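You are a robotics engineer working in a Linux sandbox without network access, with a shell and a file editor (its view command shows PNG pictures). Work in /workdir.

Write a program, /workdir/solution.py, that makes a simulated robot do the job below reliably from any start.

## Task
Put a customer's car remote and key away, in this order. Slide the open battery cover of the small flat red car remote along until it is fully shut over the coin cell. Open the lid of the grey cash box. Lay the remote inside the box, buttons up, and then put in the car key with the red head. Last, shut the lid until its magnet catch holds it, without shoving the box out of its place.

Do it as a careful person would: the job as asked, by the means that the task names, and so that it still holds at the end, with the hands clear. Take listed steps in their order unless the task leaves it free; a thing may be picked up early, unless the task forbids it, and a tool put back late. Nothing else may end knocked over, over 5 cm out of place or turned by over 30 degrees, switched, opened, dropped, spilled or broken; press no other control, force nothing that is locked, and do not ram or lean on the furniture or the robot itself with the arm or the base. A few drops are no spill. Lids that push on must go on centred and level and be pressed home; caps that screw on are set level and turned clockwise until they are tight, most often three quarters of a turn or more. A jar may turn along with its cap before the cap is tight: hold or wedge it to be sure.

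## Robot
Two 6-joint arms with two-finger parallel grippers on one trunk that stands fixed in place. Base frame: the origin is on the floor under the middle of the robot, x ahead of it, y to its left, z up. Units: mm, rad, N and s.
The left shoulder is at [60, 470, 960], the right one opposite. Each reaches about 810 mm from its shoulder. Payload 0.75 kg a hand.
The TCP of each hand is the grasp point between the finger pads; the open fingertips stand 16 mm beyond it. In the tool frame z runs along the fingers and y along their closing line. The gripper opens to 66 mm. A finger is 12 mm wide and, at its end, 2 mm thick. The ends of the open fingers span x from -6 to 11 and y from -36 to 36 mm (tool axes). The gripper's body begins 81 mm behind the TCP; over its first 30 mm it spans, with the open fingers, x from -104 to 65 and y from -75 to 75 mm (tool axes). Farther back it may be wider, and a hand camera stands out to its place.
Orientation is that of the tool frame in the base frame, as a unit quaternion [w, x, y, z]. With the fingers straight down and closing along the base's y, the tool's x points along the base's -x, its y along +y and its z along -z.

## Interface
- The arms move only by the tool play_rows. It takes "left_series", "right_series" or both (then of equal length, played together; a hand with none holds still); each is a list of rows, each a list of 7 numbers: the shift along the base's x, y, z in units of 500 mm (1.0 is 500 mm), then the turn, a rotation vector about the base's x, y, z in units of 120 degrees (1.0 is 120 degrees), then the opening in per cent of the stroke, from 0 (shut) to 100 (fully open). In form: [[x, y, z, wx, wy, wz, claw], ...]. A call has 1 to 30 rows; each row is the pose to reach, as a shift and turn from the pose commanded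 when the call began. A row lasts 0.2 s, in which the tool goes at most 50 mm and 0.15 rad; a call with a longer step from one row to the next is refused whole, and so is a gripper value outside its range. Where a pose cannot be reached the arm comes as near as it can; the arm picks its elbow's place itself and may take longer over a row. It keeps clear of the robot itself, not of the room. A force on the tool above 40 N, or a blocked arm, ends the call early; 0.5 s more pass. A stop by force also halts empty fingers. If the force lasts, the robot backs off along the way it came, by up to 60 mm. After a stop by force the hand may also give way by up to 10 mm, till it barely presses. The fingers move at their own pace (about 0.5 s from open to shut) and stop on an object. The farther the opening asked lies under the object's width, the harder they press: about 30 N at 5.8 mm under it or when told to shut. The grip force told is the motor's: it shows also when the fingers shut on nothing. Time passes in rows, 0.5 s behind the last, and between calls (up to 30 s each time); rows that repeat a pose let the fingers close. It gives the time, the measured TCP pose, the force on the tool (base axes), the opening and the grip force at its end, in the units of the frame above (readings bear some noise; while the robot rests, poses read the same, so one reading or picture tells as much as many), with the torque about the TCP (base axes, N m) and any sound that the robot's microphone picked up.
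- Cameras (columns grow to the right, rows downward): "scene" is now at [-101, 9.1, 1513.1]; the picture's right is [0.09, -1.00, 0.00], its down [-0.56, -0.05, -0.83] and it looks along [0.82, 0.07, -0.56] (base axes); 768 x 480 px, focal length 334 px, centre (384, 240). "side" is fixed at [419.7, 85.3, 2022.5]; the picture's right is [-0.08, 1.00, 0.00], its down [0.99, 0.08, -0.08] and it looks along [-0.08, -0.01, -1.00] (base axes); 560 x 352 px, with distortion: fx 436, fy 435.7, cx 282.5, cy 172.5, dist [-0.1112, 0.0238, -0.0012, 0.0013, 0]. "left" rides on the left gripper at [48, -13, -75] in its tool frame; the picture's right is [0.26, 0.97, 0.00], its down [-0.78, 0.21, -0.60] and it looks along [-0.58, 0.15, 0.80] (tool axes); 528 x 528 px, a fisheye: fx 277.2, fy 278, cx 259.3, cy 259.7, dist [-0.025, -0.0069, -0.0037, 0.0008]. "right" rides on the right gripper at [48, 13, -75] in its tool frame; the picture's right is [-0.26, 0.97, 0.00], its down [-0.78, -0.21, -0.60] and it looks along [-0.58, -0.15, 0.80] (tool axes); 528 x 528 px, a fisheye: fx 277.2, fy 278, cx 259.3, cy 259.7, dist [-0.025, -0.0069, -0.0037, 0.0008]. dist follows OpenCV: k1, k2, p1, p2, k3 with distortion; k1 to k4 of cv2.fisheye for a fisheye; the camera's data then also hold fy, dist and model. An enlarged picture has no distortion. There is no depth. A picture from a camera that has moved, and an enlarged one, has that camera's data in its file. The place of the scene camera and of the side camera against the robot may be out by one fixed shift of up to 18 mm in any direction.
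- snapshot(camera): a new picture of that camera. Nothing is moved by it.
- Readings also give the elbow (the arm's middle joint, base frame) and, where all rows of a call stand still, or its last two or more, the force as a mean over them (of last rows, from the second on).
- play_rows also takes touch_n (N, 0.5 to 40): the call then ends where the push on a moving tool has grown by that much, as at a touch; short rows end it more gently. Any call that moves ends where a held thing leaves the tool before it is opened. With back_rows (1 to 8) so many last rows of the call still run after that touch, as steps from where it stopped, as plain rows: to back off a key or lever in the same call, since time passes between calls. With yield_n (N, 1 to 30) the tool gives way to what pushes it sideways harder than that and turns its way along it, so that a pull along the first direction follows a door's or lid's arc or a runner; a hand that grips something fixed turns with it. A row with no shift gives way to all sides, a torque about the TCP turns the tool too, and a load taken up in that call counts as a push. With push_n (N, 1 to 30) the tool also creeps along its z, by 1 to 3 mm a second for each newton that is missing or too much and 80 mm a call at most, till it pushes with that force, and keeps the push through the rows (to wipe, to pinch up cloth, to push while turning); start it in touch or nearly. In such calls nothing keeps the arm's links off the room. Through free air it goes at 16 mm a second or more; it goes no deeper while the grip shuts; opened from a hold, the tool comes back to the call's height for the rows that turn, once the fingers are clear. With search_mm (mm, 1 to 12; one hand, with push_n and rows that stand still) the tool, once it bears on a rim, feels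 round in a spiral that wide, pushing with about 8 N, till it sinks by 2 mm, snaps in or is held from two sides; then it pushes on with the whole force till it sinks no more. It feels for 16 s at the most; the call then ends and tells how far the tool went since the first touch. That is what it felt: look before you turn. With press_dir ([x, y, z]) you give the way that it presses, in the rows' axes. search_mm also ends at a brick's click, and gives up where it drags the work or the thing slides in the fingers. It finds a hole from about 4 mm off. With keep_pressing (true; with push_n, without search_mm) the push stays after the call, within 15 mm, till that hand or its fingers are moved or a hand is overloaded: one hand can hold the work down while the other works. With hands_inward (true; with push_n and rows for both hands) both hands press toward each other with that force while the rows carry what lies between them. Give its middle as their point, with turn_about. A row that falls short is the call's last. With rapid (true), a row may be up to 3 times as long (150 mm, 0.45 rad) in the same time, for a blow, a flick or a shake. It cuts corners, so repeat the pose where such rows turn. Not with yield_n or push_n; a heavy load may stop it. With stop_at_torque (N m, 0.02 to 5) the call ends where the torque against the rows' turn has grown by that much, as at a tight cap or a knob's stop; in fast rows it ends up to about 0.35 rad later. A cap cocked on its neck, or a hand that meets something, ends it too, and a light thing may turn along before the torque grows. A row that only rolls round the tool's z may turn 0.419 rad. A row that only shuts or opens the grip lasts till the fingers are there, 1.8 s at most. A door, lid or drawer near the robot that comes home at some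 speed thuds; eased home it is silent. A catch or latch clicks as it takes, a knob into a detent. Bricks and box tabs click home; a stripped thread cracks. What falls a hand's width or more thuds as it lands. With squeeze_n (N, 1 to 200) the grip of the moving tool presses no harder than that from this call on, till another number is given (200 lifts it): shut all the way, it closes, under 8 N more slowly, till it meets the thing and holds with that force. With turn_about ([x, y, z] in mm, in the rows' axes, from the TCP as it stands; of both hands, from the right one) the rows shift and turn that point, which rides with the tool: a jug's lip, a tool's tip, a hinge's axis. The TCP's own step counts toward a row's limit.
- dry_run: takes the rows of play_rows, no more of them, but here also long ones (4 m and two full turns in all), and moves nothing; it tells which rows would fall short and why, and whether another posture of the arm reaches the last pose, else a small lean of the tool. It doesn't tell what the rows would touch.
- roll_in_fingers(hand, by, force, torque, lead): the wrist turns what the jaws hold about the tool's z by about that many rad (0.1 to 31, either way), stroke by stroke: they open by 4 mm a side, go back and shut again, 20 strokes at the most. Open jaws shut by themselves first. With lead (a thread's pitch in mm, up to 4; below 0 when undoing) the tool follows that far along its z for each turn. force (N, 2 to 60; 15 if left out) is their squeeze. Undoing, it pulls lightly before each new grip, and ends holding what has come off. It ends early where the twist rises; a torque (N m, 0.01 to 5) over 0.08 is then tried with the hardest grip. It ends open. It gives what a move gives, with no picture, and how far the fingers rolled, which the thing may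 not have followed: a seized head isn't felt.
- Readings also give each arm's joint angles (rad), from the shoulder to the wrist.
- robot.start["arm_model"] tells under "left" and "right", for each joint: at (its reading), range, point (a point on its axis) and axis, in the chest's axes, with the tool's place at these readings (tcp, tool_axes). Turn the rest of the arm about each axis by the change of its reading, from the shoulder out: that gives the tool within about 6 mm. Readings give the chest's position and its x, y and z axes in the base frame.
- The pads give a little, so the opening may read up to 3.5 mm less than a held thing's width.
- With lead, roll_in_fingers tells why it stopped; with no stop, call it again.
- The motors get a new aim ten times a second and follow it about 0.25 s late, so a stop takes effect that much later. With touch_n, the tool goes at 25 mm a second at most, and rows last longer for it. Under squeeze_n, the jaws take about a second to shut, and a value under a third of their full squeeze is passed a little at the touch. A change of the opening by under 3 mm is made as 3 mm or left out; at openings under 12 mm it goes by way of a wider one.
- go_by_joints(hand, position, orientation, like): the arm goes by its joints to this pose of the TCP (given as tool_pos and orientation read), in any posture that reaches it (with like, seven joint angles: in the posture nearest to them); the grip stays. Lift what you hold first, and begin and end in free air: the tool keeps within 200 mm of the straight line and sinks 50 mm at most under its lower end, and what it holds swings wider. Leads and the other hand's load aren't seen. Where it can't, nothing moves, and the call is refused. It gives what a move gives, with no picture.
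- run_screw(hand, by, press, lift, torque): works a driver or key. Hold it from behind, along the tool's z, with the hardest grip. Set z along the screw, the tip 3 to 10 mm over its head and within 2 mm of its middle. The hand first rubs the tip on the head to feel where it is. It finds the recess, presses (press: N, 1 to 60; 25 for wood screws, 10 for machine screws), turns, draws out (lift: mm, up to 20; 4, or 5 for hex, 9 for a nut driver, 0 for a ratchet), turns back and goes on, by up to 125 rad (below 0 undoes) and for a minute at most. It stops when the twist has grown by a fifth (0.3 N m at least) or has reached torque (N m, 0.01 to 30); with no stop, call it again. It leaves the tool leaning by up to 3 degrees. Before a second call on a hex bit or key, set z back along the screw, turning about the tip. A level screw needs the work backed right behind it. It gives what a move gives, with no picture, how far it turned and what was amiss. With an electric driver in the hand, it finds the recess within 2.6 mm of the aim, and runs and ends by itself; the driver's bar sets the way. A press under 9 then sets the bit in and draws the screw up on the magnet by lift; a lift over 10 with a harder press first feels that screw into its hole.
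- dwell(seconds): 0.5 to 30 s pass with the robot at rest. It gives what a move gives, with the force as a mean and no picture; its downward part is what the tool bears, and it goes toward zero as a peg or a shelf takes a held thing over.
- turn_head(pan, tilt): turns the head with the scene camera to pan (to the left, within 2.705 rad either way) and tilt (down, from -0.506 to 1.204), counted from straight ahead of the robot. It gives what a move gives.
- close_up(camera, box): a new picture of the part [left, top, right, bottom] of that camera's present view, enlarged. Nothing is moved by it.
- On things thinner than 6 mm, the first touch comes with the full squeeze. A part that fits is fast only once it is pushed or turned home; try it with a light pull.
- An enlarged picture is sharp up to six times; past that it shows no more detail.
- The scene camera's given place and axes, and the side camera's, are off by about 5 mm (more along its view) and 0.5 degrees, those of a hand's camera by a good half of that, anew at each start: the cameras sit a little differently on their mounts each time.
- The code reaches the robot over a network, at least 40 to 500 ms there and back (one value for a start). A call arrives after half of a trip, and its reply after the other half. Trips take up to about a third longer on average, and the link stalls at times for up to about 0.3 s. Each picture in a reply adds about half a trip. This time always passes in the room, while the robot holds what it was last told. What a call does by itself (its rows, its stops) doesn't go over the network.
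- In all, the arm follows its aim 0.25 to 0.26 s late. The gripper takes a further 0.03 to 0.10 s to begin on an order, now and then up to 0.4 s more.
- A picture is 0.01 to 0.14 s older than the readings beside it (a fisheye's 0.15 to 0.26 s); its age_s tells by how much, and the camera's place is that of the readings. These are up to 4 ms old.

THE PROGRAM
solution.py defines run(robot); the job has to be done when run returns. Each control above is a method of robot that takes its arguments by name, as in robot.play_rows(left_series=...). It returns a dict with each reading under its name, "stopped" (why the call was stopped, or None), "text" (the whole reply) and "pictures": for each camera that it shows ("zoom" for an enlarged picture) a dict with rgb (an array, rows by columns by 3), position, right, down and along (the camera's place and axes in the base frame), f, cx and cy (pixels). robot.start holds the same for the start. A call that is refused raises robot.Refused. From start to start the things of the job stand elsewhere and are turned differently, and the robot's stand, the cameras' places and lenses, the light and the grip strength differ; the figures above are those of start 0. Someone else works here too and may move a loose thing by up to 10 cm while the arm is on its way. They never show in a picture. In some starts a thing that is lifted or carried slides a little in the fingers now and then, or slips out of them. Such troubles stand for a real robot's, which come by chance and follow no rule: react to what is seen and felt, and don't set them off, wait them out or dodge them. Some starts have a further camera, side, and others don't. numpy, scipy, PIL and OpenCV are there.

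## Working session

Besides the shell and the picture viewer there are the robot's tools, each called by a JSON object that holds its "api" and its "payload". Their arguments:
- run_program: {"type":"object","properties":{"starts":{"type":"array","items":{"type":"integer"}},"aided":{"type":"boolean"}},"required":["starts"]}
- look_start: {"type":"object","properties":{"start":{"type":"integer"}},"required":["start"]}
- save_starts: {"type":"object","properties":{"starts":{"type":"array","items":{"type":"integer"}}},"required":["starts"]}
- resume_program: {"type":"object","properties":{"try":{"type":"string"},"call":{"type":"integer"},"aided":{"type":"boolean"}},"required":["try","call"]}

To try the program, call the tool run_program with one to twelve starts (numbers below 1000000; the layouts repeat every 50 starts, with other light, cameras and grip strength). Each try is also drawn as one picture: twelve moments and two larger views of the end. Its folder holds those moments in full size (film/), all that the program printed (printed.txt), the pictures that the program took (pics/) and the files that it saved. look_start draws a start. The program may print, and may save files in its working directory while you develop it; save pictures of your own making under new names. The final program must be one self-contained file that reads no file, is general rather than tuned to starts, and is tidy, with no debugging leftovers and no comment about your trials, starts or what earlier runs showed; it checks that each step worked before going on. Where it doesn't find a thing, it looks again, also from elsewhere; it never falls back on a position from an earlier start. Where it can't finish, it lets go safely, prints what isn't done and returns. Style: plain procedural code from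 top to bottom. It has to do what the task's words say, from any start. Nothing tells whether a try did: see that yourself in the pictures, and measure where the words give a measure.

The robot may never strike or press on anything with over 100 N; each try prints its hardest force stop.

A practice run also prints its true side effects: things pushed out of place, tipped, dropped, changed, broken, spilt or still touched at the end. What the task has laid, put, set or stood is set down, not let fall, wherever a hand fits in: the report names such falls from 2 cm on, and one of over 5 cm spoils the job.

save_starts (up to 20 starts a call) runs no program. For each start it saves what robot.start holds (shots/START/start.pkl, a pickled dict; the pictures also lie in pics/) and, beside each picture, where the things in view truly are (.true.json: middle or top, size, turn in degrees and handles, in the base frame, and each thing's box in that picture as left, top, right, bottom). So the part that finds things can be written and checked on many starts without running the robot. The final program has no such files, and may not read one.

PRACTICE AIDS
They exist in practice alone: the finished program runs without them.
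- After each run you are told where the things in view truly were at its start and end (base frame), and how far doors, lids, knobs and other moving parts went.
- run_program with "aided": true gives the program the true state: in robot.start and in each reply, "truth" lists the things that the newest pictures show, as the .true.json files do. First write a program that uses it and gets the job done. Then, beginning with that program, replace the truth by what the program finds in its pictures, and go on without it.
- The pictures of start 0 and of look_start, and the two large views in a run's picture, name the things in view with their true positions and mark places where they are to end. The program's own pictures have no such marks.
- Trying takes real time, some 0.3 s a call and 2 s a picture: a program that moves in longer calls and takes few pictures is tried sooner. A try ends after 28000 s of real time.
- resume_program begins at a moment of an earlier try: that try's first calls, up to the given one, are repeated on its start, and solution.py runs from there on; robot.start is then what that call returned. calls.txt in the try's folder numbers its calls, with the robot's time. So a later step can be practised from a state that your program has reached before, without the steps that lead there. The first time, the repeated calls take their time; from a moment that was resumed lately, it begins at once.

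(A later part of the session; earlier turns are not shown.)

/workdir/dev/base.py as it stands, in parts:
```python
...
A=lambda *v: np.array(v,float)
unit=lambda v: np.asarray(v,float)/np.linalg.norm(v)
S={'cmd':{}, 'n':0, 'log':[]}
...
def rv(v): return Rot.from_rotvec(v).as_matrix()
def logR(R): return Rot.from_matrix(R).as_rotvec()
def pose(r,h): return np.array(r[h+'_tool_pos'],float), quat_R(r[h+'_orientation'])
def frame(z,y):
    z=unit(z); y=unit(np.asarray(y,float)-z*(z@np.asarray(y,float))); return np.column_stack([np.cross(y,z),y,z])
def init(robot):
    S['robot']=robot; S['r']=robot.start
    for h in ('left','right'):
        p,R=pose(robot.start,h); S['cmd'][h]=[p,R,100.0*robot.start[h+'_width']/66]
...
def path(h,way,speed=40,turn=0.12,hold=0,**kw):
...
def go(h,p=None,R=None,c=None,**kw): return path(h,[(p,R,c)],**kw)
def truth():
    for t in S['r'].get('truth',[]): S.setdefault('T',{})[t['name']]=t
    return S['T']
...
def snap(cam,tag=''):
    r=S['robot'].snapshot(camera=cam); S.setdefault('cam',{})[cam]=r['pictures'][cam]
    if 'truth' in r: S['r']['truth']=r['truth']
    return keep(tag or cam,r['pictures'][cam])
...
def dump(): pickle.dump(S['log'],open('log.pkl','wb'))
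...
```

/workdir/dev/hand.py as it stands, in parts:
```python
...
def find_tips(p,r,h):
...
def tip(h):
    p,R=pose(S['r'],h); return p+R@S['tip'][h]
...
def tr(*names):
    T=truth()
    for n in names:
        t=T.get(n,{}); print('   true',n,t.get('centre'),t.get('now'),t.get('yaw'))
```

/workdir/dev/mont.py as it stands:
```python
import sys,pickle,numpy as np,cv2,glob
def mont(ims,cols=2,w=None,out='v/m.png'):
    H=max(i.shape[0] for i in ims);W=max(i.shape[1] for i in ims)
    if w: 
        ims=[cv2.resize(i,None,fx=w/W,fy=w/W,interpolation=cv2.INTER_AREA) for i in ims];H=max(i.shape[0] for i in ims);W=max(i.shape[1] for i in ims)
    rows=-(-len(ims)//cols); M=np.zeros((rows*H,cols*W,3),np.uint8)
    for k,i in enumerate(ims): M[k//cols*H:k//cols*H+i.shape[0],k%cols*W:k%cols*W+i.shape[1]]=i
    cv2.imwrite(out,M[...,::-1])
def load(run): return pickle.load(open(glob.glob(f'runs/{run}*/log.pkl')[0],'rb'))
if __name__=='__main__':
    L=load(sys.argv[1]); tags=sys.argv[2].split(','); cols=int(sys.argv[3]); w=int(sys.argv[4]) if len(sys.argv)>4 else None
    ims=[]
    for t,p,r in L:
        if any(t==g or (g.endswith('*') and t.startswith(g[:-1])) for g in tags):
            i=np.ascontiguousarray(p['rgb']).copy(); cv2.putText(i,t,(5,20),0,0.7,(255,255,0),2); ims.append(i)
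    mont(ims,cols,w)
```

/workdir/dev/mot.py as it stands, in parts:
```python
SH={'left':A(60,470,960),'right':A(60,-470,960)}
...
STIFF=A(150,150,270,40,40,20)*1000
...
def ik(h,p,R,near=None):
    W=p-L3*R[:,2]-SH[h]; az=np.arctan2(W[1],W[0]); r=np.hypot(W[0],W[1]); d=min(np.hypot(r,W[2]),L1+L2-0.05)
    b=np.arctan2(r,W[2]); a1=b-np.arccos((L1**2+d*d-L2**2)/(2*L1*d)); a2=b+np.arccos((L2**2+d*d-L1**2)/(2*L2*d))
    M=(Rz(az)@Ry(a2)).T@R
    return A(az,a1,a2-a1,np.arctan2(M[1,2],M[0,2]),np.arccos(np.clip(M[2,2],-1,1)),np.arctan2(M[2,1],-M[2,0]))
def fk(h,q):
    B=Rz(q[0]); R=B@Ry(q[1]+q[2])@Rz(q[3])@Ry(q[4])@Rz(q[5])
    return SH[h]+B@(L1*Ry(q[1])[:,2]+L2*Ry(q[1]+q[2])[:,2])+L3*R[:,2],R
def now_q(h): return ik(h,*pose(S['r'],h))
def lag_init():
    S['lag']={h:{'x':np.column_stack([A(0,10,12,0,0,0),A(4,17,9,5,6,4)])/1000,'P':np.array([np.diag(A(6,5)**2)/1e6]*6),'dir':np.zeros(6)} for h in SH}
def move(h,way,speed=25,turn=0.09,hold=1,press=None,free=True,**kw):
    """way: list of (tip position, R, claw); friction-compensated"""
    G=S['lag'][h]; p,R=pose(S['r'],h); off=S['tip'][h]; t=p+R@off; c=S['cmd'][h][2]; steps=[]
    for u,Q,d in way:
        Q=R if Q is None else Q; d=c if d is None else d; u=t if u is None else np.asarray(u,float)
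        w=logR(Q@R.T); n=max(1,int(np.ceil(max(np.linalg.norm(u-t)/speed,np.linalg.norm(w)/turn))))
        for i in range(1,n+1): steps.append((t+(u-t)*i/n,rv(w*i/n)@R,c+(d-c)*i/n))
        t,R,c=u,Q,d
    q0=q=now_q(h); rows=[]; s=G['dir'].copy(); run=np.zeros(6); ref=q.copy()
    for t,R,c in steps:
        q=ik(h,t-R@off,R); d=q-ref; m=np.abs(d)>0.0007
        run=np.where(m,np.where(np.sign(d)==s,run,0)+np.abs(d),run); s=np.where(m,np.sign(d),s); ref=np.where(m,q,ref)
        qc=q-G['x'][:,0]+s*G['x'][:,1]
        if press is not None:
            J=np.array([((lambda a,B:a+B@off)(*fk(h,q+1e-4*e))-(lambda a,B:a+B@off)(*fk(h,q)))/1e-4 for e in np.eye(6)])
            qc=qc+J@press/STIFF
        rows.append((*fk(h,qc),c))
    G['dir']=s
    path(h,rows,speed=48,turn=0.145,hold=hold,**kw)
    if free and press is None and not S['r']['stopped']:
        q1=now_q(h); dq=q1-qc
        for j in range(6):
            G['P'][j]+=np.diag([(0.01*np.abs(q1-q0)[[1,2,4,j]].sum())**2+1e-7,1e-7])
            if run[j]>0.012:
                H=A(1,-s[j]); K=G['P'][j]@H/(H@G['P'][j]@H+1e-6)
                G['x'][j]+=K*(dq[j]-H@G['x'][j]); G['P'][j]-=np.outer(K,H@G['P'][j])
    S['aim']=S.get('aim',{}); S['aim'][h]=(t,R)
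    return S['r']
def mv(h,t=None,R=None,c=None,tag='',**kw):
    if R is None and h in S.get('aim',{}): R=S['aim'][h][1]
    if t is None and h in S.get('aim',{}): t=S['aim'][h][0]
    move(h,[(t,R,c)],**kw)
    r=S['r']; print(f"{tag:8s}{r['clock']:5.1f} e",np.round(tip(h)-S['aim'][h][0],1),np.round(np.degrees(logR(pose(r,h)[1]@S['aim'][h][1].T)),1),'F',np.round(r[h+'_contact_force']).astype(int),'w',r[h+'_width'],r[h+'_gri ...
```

```bash
cd /workdir; d=$(ls -d runs/*|tail -1); head -21 $d/printed.txt; python3 dev/mont.py $(basename $d) 'p2,p40,ez,box0,box1,box2' 3 440
```

```text
tips left [ 1.44  1.11 21.42] 0.9523809523809523
tips right [-0.43  1.55 15.05] 0.9642857142857143
          4.2 e [ 1.2 -0.4 -0.5] [-1.   0.1  0.3] F [-19 -17 -10] w 66.0 0.1 
          5.9 e [-0.2 -2.3 -9.6] [-0.8  0.5 -0.8] F [5 5 3] w 66.0 0.0 
a remote [ 446.71 -154.67  880.22] [-84.01  -2.13  -1.43   0.85] 0.9 tip in remote [-5.45 -0.3  50.21]
          7.4 e [-0.7 -1.1 -2.1] [-0.4  0.2 -0.3] F [18 15  1] w 0.0 18.5 
b remote [ 446.37 -153.8   880.27] [-84.02  -1.57  -1.04   0.74] 0.79 tip in remote [ 1.94 -0.54 32.88]
          8.9 e [-0.1  2.3  5.6] [ 0.2 -0.3  0.2] F [2 1 7] w 0.0 18.5 
press    10.5 e [ 1.6 -0.4  1. ] [ 0.3 -0.3  0.2] F [ 3  3 14] w 0.0 17.9 
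c remote [ 446.48 -153.09  880.62] [-84.02  -0.78  -0.78   0.67] 0.69 tip in remote [ 1.23  1.37 15.63]
slide    12.8 e [-0.5 -0.7  0.7] [-0.1 -0.5  0.1] F [-17 -12   5] w 0.0 17.9 
d remote [ 448.47 -152.17  882.46] [-84.02  -0.12   1.19   0.17] 0.72 tip in remote [ 1.35 19.31 13.9 ]
   true red car remote [448.0, -146.0, 886.0] None -84.0
   true red car remote battery cover [467.0, -144.0, 894.0] 3.5 None
up       14.3 e [-0.1 -1.9 -4.3] [-0.3 -0.   0. ] F [ 1  1 -8] w 0.0 18.6 
         15.5 e [ 0.9 -0.1  4.4] [ 0.3 -0.6  0.2] F [-20 -15  -5] w 49.0 0.0 
p0 remote [ 449.64 -154.24  879.73] [-84.03  -1.44  -2.25   1.  ] 0.81 tip in remote [-2.03 21.91 47.14]
         17.2 e [ 0.6 -0.5 -3.4] [-0.3  0.3 -0.1] F [3 4 7] w 49.0 0.0 
p1 remote [ 447.86 -153.84  879.53] [-84.04  -0.59  -1.2    0.6 ] 0.69 tip in remote [ 1.09 24.25 16.84]
         18.7 e [ 1.1 -0.6  2.9] [-0.  -0.1 -0.1] F [21 13  8] w 48.8 0.1 
p2 remote [ 448.13 -153.52  880.4 ] [-84.05  -1.29  -0.81   0.47] 0.71 tip in remote [ 0.98 22.69 12.07]
```

View /workdir/v/m.png

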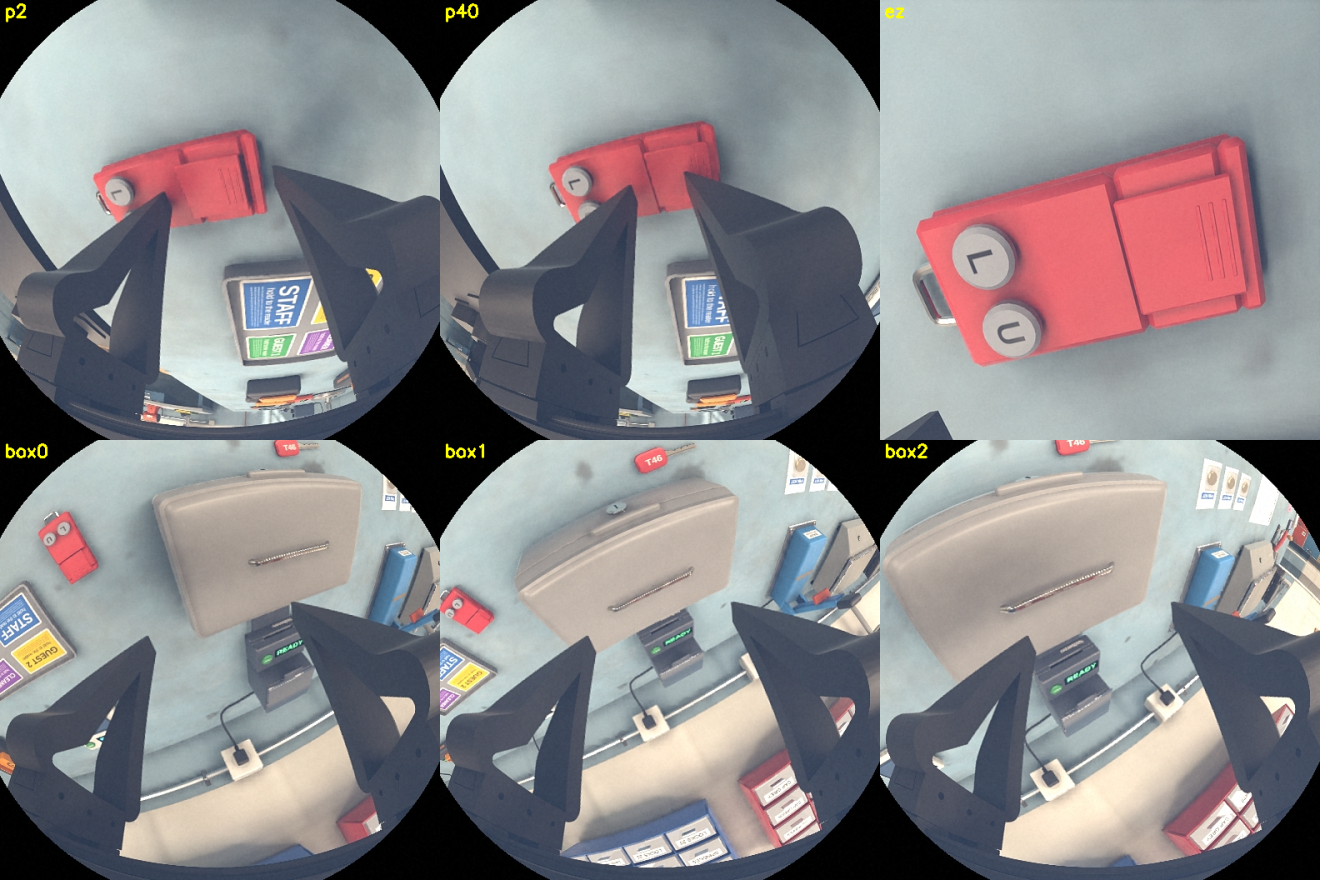

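```bash
cd /workdir; python3 - <<'E'
s=open('dev/mot.py').read()
a=s.index('def lag_init'); b=s.index('def mv(')
new='''def lag_init():
    S['lag']={h:{'x':np.column_stack([A(0,10,12,0,0,0),A(4,19,10,5,7,4)])/1000,'P':np.array([np.diag(A(6,4)**2)/1e6]*6),'dir':np.zeros(6)} for h in SH}
def tipfk(h,q):
    a,B=fk(h,q); return a+B@S['tip'][h]
def give(h,q,press):
    if press is None: return 0
    return np.array([(tipfk(h,q+1e-4*e)-tipfk(h,q))/1e-4 for e in np.eye(6)])@press/STIFF
def learn(h,q0,qc,s,run):
    G=S['lag'][h]; q1=now_q(h); dq=q1-qc
    for j in range(6):
        G['P'][j]+=np.diag([(0.01*np.abs(q1-q0)[[1,2,4,j]].sum())**2+1e-7,1e-7])
        if run[j]:
            H=A(1,-s[j]); K=G['P'][j]@H/(H@G['P'][j]@H+2e-6)
            G['x'][j]+=K*np.clip(dq[j]-H@G['x'][j],-.015,.015); G['P'][j]-=np.outer(K,H@G['P'][j])
    S.setdefault('lagdata',[]).append((h,q0,q1,qc,s.copy(),run.copy()))
def move(h,way,speed=25,turn=0.09,hold=1,press=None,free=True,**kw):
    G=S['lag'][h]; p,R=pose(S['r'],h); off=S['tip'][h]; t=p+R@off; c=S['cmd'][h][2]; steps=[]
    for u,Q,d in way:
        Q=R if Q is None else Q; d=c if d is None else d; u=t if u is None else np.asarray(u,float)
        w=logR(Q@R.T); n=max(1,int(np.ceil(max(np.linalg.norm(u-t)/speed,np.linalg.norm(w)/turn))))
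        for i in range(1,n+1): steps.append((t+(u-t)*i/n,rv(w*i/n)@R,c+(d-c)*i/n))
        t,R,c=u,Q,d
    q0=now_q(h); Q=np.array([q0]+[ik(h,t-R@off,R) for t,R,c in steps]); rows=[]
    for i,(t,R,c) in enumerate(steps,1):
        q=Q[i]; d=Q[i]-Q[max(0,i-3)]; s=np.where(np.abs(d)>0.001,np.sign(d),0)
        qc=q-G['x'][:,0]+s*G['x'][:,1]+give(h,q,press)
        rows.append((*fk(h,qc),c))
    path(h,rows,speed=48,turn=0.145,hold=hold,**kw)
    if free and press is None and not S['r']['stopped']:
        learn(h,q0,qc,s,(np.abs(d)>0.006)&(s*(now_q(h)-q0)>0.006))
    S.setdefault('aim',{})[h]=(t,R)
    return S['r']
def trim(h,tol=1.0,n=3):
    t,R=S['aim'][h]; G=S['lag'][h]; q=ik(h,t-R@S['tip'][h],R)
    for i in range(n):
        if np.linalg.norm(tip(h)-t)<tol: break
        q0=now_q(h); d=q-q0; s=np.where(np.abs(d)>0.0012,np.sign(d),0)
        qc=q-G['x'][:,0]+s*G['x'][:,1]
        path(h,[(*fk(h,qc),None)],speed=48,turn=0.145,hold=2)
        e=s*(q-now_q(h)); learn(h,q0,qc,s,(s!=0)&((s*(now_q(h)-q0)>0.002)|(e>0.002)))
        print('   trim',np.round(tip(h)-t,1),np.round(d*1000),np.round((now_q(h)-q)*1000))
def relax(h,press=None,c=None,hold=1):
    q=now_q(h); path(h,[(*fk(h,q-S['lag'][h]['x'][:,0]+give(h,q,press)),c)],speed=48,turn=0.145,hold=hold)
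'''
open('dev/mot.py','w').write(s[:a]+new+s[b:])
E
cat > dev/e7.py <<'E'
def run(robot):
    init(robot); lag_init(); T=truth(); h='right'
    for g in SH: find_tips(robot.start['pictures'][g],robot.start,g)
    l=T['cash box lid']; H=A(*l['pivot']); ey=unit((H-A(*l['handles'][0]))*[1,1,0]); ex=np.cross(ey,(0,0,1)); B=H-86.5*ey; B[2]=880
    R=frame((0,0,-1),-ey if ey[0]<0 else ey)
    mv(h,B+A(0,0,170),R); trim(h); snap(h,'box0')
    mv(h,B+A(0,0,110),c=50,speed=15); trim(h); snap(h,'box1')
    mv(h,B+A(0,0,90),speed=8); trim(h); 
    mv(h,B+A(0,0,78),speed=3,press=A(0,0,-3),tag='touch'); relax(h,A(0,0,-2),0,hold=4); print(S['r'][h+'_width'],S['r'][h+'_grip_force']); snap(h,'grip')
    if S['r'][h+'_width']>2:
        t0=tip(h)
        def arc(a): return H+rv(-ex*np.radians(a))@(t0-H)
        for a in (10,25,40):
            mv(h,arc(a),rv(-ex*np.radians(a*0.6))@R,speed=4,free=False,tag='arc%d'%a); snap('scene','arc%d'%a); tr('cash box lid','cash box')
        go(h,c=40,hold=6); snap('scene','let');tr('cash box lid','cash box'); print(S['r']['text'][-300:])
    mv(h,tip(h)+A(0,0,70),c=100); print(S['lag'][h]['x'].T*1000)
    dump()
E
cat dev/base.py dev/fit.py dev/hand.py dev/mot.py dev/e7.py > solution.py
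```

```text
(no output)
```

{"api": "run_program", "payload": {"starts": [10], "aided": true}}

```text
start 10: the program ran to its end; ended at 34 s after 26 calls; force stops 2, the hardest at 40 N; side effects: none; picture: runs/012_start10/film.png
truly, at the start (base frame, mm): red car remote battery cover middle [382.0, -250.0, 894.0], slid to 24.0 (shut 0.0, open 24.0); cash box lid middle [435.0, -71.0, 956.0], turned to -0.0 degrees (shut 0.0, open 105.0); red car remote middle [380.0, -250.0, 886.0], turned 90.0 degrees; car key middle [347.0, 289.0, 883.0], turned -47.0 degrees; blister pack middle [451.0, 509.0, 884.0], turned -91.0 degrees; blister pack middle [450.0, 419.0, 884.0], turned -87.0 degrees; coin cell middle [358.0, -250.0, 890.0], turned 90.0 degrees; blister pack middle [451.0, 329.0, 884.0], turned -88.0 degrees; red car remote unlock button middle [404.0, -240.0, 896.0], slid to -0.0 (shut 0.0, open 2.0); red car remote lock button middle [404.0, -259.0, 896.0], slid to -0.0 (shut 0.0, open 2.0); cash box middle [433.0, -70.0, 906.0], turned 73.0 degrees; access card middle [497.0, -368.0, 883.0], turned -91.0 degrees; key record middle [450.0, 780.0, 880.0], its own corners [[336.0, 648.0, 880.0], [545.0, 633.0, 880.0], [564.0, 912.0, 880.0], [355.0, 927.0, 880.0]], 100% lying open
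truly, at the end (base frame, mm): red car remote battery cover middle [382.0, -250.0, 894.0], slid to 24.0 (shut 0.0, open 24.0); cash box lid middle [409.0, -59.0, 956.0], turned to -0.0 degrees (shut 0.0, open 105.0); red car remote middle [380.0, -250.0, 886.0], turned 90.0 degrees; car key middle [347.0, 289.0, 883.0], turned -47.0 degrees; cash box middle [407.0, -58.0, 907.0], turned 74.0 degrees; red car remote unlock button middle [404.0, -240.0, 896.0], slid to -0.0 (shut 0.0, open 2.0); red car remote lock button middle [404.0, -259.0, 896.0], slid to -0.0 (shut 0.0, open 2.0); coin cell middle [358.0, -250.0, 890.0], turned 90.0 degrees; blister pack middle [451.0, 509.0, 884.0], turned -91.0 degrees; blister pack middle [450.0, 419.0, 884.0], turned -87.0 degrees; blister pack middle [451.0, 329.0, 884.0], turned -88.0 degrees; electronics bench cards drawer middle [426.0, -200.0, 758.0], slid to 0.0 (shut 0.0, open 330.0); label printer print button middle [735.0, -36.0, 933.0], slid to -0.0 (shut 0.0, open 2.0); access card middle [497.0, -368.0, 883.0], turned -91.0 degrees; access card middle [563.0, -368.0, 883.0], turned -90.0 degrees; label printer middle [750.0, 0.0, 922.0], turned -90.0 degrees
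truly, parts that move: red car remote battery cover slides from 0 (shut) to 24 (open) mm: 24 at the start, 24 to 24 on the way, 24 at the end; cash box lid turns from 0 (shut) to 105 (open) degrees: -0 at the start, -0 to -0 on the way, -0 at the end; red car remote unlock button slides from 0 (shut) to 2 (open) mm: -0 at the start, -0 to -0 on the way, -0 at the end; red car remote lock button slides from 0 (shut) to 2 (open) mm: -0 at the start, -0 to -0 on the way, -0 at the end; electronics bench cards drawer slides from 0 (shut) to 330 (open) mm: 0 at the start, 0 to 0 on the way, 0 at the end; label printer print button slides from 0 (shut) to 2 (open) mm: -0 at the start, -0 to -0 on the way, -0 at the end
-26.5] [-2.2  0.3 -0.3] F [6 8 0] w 66.0 0.0 
   trim [-14.8 -15.8   0.1] [ -5. -29.   0.  26.  -3.   2.] [  4. -21.   0. -11.   3.  -0.]
   trim [-12.6 -13.6 -17. ] [-4. 21.  0. 11. -3.  0.] [ -1.  -4.  30.   2. -16.   1.]
   trim [-12.7 -17.3 -12.2] [  1.   4. -30.  -2.  16.  -1.] [ -1. -30.  64. -12. -25.  -1.]
         10.8 e [-1.1  0.8  0.2] [-0.3  0.2 -0.1] F [-15 -16  -7] w 32.6 0.1 
   trim [-1.   1.4 -3.3] [ -3. -16.  32.   1. -22.  -5.] [  2.  -3.  18.   2. -13.   4.]
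   trim [-2.8 -1.5  4.4] [ -2.   3. -18.  -2.  13.  -4.] [  1.  -3. -10.   1.  18.  -4.]
   trim [-0.2  0.9  3.5] [ -1.   3.  10.  -1. -18.   4.] [  1.   2. -16.   1.   7.   8.]
         16.1 e [ 1.2  0.7 -0.7] [-0.1  0.2  0.1] F [23 25  8] w 32.6 0.1 
   trim [1.4 1.  1.3] [  1. -17.  28.  -1. -16.   2.] [ -0.   5. -14.  -1.   3.  -2.]
   trim [0.8 0.2 0.8] [ 0. -5. 14.  1. -3.  2.] [-0. -4.  5. -1. -7.  5.]
   trim [-1.6 -1.1  1.3] [ 0.  4. -5.  1.  7. -5.] [ 0. -6.  7.  1.  3. -1.]
touch    21.8 e [-1.  -0.7 -0.8] [-0.1  0.1  0.1] F [21 19  9] w 33.0 0.4 
7.8 22.8
arc10    25.2 e [ -1.8   0.2 -14.6] [-0.9  1.2 -0.1] F [26 29  0] w 7.8 22.7 
   true cash box lid [429.0, -68.0, 957.0] 0.0 None
   true cash box [427.0, -68.0, 907.0] None 73.0
STOP stopped in row 7 (right hand): the force on the tool passed its limit at 40 N (the readings are from after the stop); the commanded pose is now the measured one
arc25    27.3 e [  2.2  -1.4 -33.8] [-0.7  5.6 -0.1] F [ -9 -10   0] w 8.2 23.1 
   true cash box lid [420.0, -66.0, 956.0] -0.0 None
   true cash box [418.0, -65.0, 907.0] None 74.0
STOP stopped in row 6 (right hand): the force on the tool passed its limit at 40 N (the readings are from after the stop); the commanded pose is now the measured one
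arc40    29.3 e [ 14.   -0.  -49.4] [ 1.8 10.9 -0. ] F [-6 -6  0] w 8.2 23.6 
   true cash box lid [415.0, -59.0, 956.0] -0.0 None
   true cash box [413.0, -59.0, 907.0] None 74.0
   true cash box lid [412.0, -59.0, 956.0] -0.0 None
   true cash box [409.0, -59.0, 907.0] None 74.0
.0, 0.913, -0.223, 1.541, 2.808]
right_elbow: [193.1, -289.0, 1167.0]
right joints allow a turn about the tool's z of: [0.175, -5.76]
chest position: [0.1, -0.1, 960.1]
chest axes: [[1.0, 0.0, 0.0], [0.0, 1.0, 0.0], [0.0, 0.0, 1.0]]
head pan, tilt: [-0.25, 0.977]
stops so far: 2, the hardest at 40 N
         33.5 e [ 1.5  2.3 14.9] [ 2.6 -0.1  0.5] F [ 6  6 -4] w 66.0 0.1 
[[ -1.32  17.07 -12.01  -2.74  15.31  -9.4 ]
 [  7.91  16.35  16.25   0.95  10.92   1.44]]
```

```bash
cd /workdir; cat > dev/e7.py <<'E'
def run(robot):
    init(robot); lag_init(); T=truth(); h='right'
    for g in SH: find_tips(robot.start['pictures'][g],robot.start,g)
    l=T['cash box lid']; H=A(*l['pivot']); ey=unit((H-A(*l['handles'][0]))*[1,1,0]); ex=np.cross(ey,(0,0,1)); B=H-86.5*ey; B[2]=880
    a=ex if ex[1]>0 else -ex
    R=frame(a*0.6+A(0,0,-1),-ey if ey[0]<0 else ey)
    mv(h,B+A(0,0,150),R); trim(h); snap(h,'box0')
    mv(h,B+A(0,0,110),c=50,speed=15); trim(h); snap(h,'box1')
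    mv(h,B+A(0,0,92),speed=8); trim(h); 
    mv(h,B+A(0,0,80),speed=3,press=A(0,0,-3),tag='touch'); relax(h,A(0,0,-2),0,hold=4); print(S['r'][h+'_width'],S['r'][h+'_grip_force'],tip(h)-B); snap(h,'grip')
    t0=tip(h)
    for f in (4,8,12,16,20,24):
        mv(h,t0+A(0,0,2),speed=1,press=A(0,0,f),tag='pull%d'%f,hold=2); snap('scene','pull%d'%f); T=truth(); print('   ',T['cash box lid']['now'],T['cash box lid']['centre'],T['cash box']['tilt'],T['cash box']['foot_top_z'])
        if T['cash box lid']['now']>2 or T['cash box lid']['centre'][2]>962: break
    if T['cash box lid']['now']>2:
        def arc(a): return H+rv(-ex*np.radians(a))@(t0-H)
        for a in (25,45):
            mv(h,arc(a),rv(-ex*np.radians(a*0.6))@R,speed=4,free=False,tag='arc%d'%a); snap('scene','arc%d'%a); tr('cash box lid','cash box')
    else: mv(h,t0,speed=2,free=False)
    go(h,c=40,hold=6); snap('scene','let');tr('cash box lid','cash box'); print([l for l in S['r']['text'].split('\n') if not l.startswith(('left','right','chest','head'))])
    mv(h,tip(h)-60*S['aim'][h][1][:,2],c=100); print(S['lag'][h]['x'].T*1000)
    dump()
E
cat dev/base.py dev/fit.py dev/hand.py dev/mot.py dev/e7.py > solution.py
```

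```text
(no output)
```

{"api": "run_program", "payload": {"starts": [10], "aided": true}}

```text
start 10: the program ran to its end; ended at 34 s after 27 calls; force stops 0; side effects: none; picture: runs/013_start10/film.png
truly, at the start (base frame, mm): red car remote battery cover middle [382.0, -250.0, 894.0], slid to 24.0 (shut 0.0, open 24.0); cash box lid middle [435.0, -71.0, 956.0], turned to -0.0 degrees (shut 0.0, open 105.0); red car remote middle [380.0, -250.0, 886.0], turned 90.0 degrees; car key middle [347.0, 289.0, 883.0], turned -47.0 degrees; blister pack middle [451.0, 509.0, 884.0], turned -91.0 degrees; blister pack middle [450.0, 419.0, 884.0], turned -87.0 degrees; coin cell middle [358.0, -250.0, 890.0], turned 90.0 degrees; blister pack middle [451.0, 329.0, 884.0], turned -88.0 degrees; red car remote unlock button middle [404.0, -240.0, 896.0], slid to -0.0 (shut 0.0, open 2.0); red car remote lock button middle [404.0, -259.0, 896.0], slid to -0.0 (shut 0.0, open 2.0); cash box middle [433.0, -70.0, 906.0], turned 73.0 degrees; access card middle [497.0, -368.0, 883.0], turned -91.0 degrees; key record middle [450.0, 780.0, 880.0], its own corners [[336.0, 648.0, 880.0], [545.0, 633.0, 880.0], [564.0, 912.0, 880.0], [355.0, 927.0, 880.0]], 100% lying open
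truly, at the end (base frame, mm): red car remote battery cover middle [382.0, -250.0, 894.0], slid to 24.0 (shut 0.0, open 24.0); cash box lid middle [437.0, -71.0, 956.0], turned to -0.0 degrees (shut 0.0, open 105.0); red car remote middle [380.0, -250.0, 886.0], turned 90.0 degrees; car key middle [347.0, 289.0, 883.0], turned -47.0 degrees; cash box middle [435.0, -71.0, 907.0], turned 73.0 degrees; red car remote unlock button middle [404.0, -240.0, 896.0], slid to -0.0 (shut 0.0, open 2.0); red car remote lock button middle [404.0, -259.0, 896.0], slid to -0.0 (shut 0.0, open 2.0); coin cell middle [358.0, -250.0, 890.0], turned 90.0 degrees; electronics bench cards drawer middle [426.0, -200.0, 758.0], slid to 0.0 (shut 0.0, open 330.0); access card middle [497.0, -368.0, 883.0], turned -91.0 degrees; blister pack middle [451.0, 509.0, 884.0], turned -91.0 degrees; blister pack middle [450.0, 419.0, 884.0], turned -87.0 degrees; access card middle [563.0, -368.0, 883.0], turned -90.0 degrees; label printer print button middle [735.0, -36.0, 933.0], slid to -0.0 (shut 0.0, open 2.0); blister pack middle [451.0, 329.0, 884.0], turned -88.0 degrees; card tray middle [530.0, -420.0, 886.0], turned -90.0 degrees
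truly, parts that move: red car remote battery cover slides from 0 (shut) to 24 (open) mm: 24 at the start, 24 to 24 on the way, 24 at the end; cash box lid turns from 0 (shut) to 105 (open) degrees: -0 at the start, -0 to 0.1 on the way, -0 at the end; red car remote unlock button slides from 0 (shut) to 2 (open) mm: -0 at the start, -0 to -0 on the way, -0 at the end; red car remote lock button slides from 0 (shut) to 2 (open) mm: -0 at the start, -0 to -0 on the way, -0 at the end; electronics bench cards drawer slides from 0 (shut) to 330 (open) mm: 0 at the start, 0 to 0 on the way, 0 at the end; label printer print button slides from 0 (shut) to 2 (open) mm: -0 at the start, -0 to -0 on the way, -0 at the end
tips left [-2.17 -0.61 21.45] 0.9642857142857143
tips right [ 2.85 -2.25 21.93] 0.9880952380952381
          5.3 e [ 0.  -0.2 -1.8] [-1.4 -0.  -0.5] F [3 2 6] w 66.0 0.0 
   trim [-0.8 -0.8 -0.8] [-10.  -8.  14.  31. -15. -28.] [  7.  -5.   7. -21.  -5.   6.]
   trim [ 0.9 -2.2  2.5] [-7.  5. -7. 21.  5. -6.] [ -2.  -1.  -9. -10.  13.   1.]
   trim [-1.  -0.8 -2.8] [  2.   1.   9.  10. -13.  -1.] [ 1. -2. 10. -3. -5.  1.]
         10.6 e [ 0.9 -0.9  0.3] [ 0.  -0.3 -0. ] F [0 1 4] w 33.0 0.0 
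   trim [-0.7  0.7 -0.1] [ 1.  3. -4.  2.  5.  2.] [ 2. -0.  1.  1. -2. 11.]
         13.5 e [ 0.4 -1.4  2.3] [ 0.1  0.1 -0.3] F [1 2 6] w 33.0 0.0 
   trim [ 0.6 -0.6  1.3] [ 3.  4.  1. -0. -5. -4.] [ 1. -4.  3. -5. -5. -0.]
   trim [-0.3 -0.5 -1.4] [-1.  4. -3.  5.  5.  0.] [ 2.  0.  3. -6. -2.  1.]
   trim [ 2.6 -0.6  1.8] [-2. -0. -3.  6.  2. -1.] [-4.  1. -5.  1.  0.  3.]
touch    19.0 e [ 1.2 -2.5  0.7] [-0.1  0.3 -0.5] F [ 8  2 16] w 33.0 0.0 
7.8 23.1 [-0.89 -1.32 80.62]
pull4    22.3 e [-0.2 -0.  -2. ] [-0.2  0.2 -0.3] F [17 15 -5] w 7.8 22.8 
    0.0 [437.0, -70.0, 956.0] 0 [880.0, 933.0]
pull8    24.1 e [ 0.4 -0.1 -1.3] [-0.1  0.  -0.5] F [ -2  -1 -20] w 7.8 23.1 
    0.1 [437.0, -70.0, 957.0] 0 [880.0, 934.0]
pull12   25.6 e [1.9 2.1 1.3] [ 0.6 -0.3 -0.6] F [ -4  -2 -19] w 7.8 23.0 
    0.1 [439.0, -68.0, 960.0] 1 [881.0, 938.0]
pull16   27.7 e [6.1 4.3 6.5] [ 1.2 -1.4 -0.8] F [ 10   9 -17] w 7.8 23.2 
    0.1 [443.0, -66.0, 965.0] 2 [884.0, 946.0]
         30.0 e [ 1.7 -1.1  0.2] [ 0.1  0.1 -0.3] F [-4 -3  1] w 7.8 23.0 
   true cash box lid [437.0, -71.0, 956.0] -0.0 None
   true cash box [435.0, -71.0, 907.0] None 73.0
['clock: 32.7']
         34.3 e [-0.6  0.  -0.6] [-0.4 -0.2  0.1] F [11  9 -1] w 65.6 0.0 
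[[  9.25   8.99   3.44 -27.91  12.23  23.15]
 [  2.34  17.45   3.95   2.43   0.76   4.16]]
```

```bash
cd /workdir; d=$(ls -d runs/*|tail -1); head -14 $d/printed.txt
```

```text
tips left [-2.17 -0.61 21.45] 0.9642857142857143
tips right [ 2.85 -2.25 21.93] 0.9880952380952381
          5.3 e [ 0.  -0.2 -1.8] [-1.4 -0.  -0.5] F [3 2 6] w 66.0 0.0 
   trim [-0.8 -0.8 -0.8] [-10.  -8.  14.  31. -15. -28.] [  7.  -5.   7. -21.  -5.   6.]
   trim [ 0.9 -2.2  2.5] [-7.  5. -7. 21.  5. -6.] [ -2.  -1.  -9. -10.  13.   1.]
   trim [-1.  -0.8 -2.8] [  2.   1.   9.  10. -13.  -1.] [ 1. -2. 10. -3. -5.  1.]
         10.6 e [ 0.9 -0.9  0.3] [ 0.  -0.3 -0. ] F [0 1 4] w 33.0 0.0 
   trim [-0.7  0.7 -0.1] [ 1.  3. -4.  2.  5.  2.] [ 2. -0.  1.  1. -2. 11.]
         13.5 e [ 0.4 -1.4  2.3] [ 0.1  0.1 -0.3] F [1 2 6] w 33.0 0.0 
   trim [ 0.6 -0.6  1.3] [ 3.  4.  1. -0. -5. -4.] [ 1. -4.  3. -5. -5. -0.]
   trim [-0.3 -0.5 -1.4] [-1.  4. -3.  5.  5.  0.] [ 2.  0.  3. -6. -2.  1.]
   trim [ 2.6 -0.6  1.8] [-2. -0. -3.  6.  2. -1.] [-4.  1. -5.  1.  0.  3.]
touch    19.0 e [ 1.2 -2.5  0.7] [-0.1  0.3 -0.5] F [ 8  2 16] w 33.0 0.0 
7.8 23.1 [-0.89 -1.32 80.62]
```

```bash
cd /workdir; cat >> dev/mot.py <<'E'
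def reach(h,t,R): return np.linalg.norm(t-216*R[:,2]-SH[h])
def box_truth():
    l=truth()['cash box lid']; H=A(*l['pivot']); ex=-A(*l['axis']); ex=unit(ex*[1,1,0]); ey=np.cross((0,0,1),ex); B=H-86.5*ey; B[2]=880
    return B,ex,ey,H
def lidstate(tag):
    snap('scene',tag); T=truth(); b=T.get('cash box',{}); print('   ',tag,'lid',T['cash box lid']['now'],T['cash box lid']['centre'],b.get('tilt'),b.get('foot_top_z'),[l for l in S['r']['text'].split('\n') if not l.startswith(('left','right','chest','head','clock'))]); return T['cash box lid']['now']
E
cat > dev/e8.py <<'E'
def run(robot):
    init(robot); lag_init(); T=truth()
    for g in SH: find_tips(robot.start['pictures'][g],robot.start,g)
    S['r']=robot.turn_head(pan=0.0,tilt=0.8)
    B,ex,ey,H=box_truth(); best=None
    for h in SH:
        for b in np.radians(np.arange(-50,51,10)):
            for s in (1,-1):
                R=frame(ex*np.sin(b)+A(0,0,-np.cos(b)),s*ey); d=reach(h,B+A(0,0,150),R); q=ik(h,B+A(0,0,100),R)
                cost=max(0,d-520)+abs(b)*30+abs(q[5])*10+100*(R[2,0]>0.3)
                if best is None or cost<best[0]: best=(cost,h,R,d)
    _,h,R,d=best; print(h,d)
    mv(h,B+A(0,0,150),R); mv(h,B+A(0,0,100),c=50,speed=10)
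    mv(h,B+A(0,0,80),speed=3,press=A(0,0,-3),tag='touch'); relax(h,A(0,0,-2),0,hold=4); print(S['r'][h+'_width'],S['r'][h+'_grip_force'],tip(h)-B)
    t0=tip(h)
    def tor():
        q=now_q(h); c=S['cmd'][h]; return np.round((q-ik(h,c[0],c[1]))*1000)
    mv(h,t0+A(0,0,25),speed=2,press=A(0,0,8),tag='up',hold=2); print(tor(),S['r'][h+'_mean force']); a=lidstate('up')
    if a<1:
        p=S['cmd'][h][0]
        for d in (20,-25,-10):
            go(h,S['cmd'][h][0]+A(0,0,d),speed=3,hold=2); print(d,tip(h)[2]-t0[2],tor(),S['r'][h+'_mean force'],S['r'][h+'_wrist_torque'])
        lidstate('x')
    mv(h,t0,speed=2,free=False); lidstate('down')
    go(h,c=40,hold=2)
    mv(h,tip(h)+A(0,0,20))
    for d in (20,-25,-10):
        go(h,S['cmd'][h][0]+A(0,0,d),speed=3,hold=2); print(d,tip(h)[2]-t0[2],tor(),S['r'][h+'_mean force'],S['r'][h+'_wrist_torque'])
    mv(h,tip(h)-60*S['aim'][h][1][:,2],c=100)
    dump()
E
cat dev/base.py dev/fit.py dev/hand.py dev/mot.py dev/e8.py > solution.py
```

```text
(no output)
```

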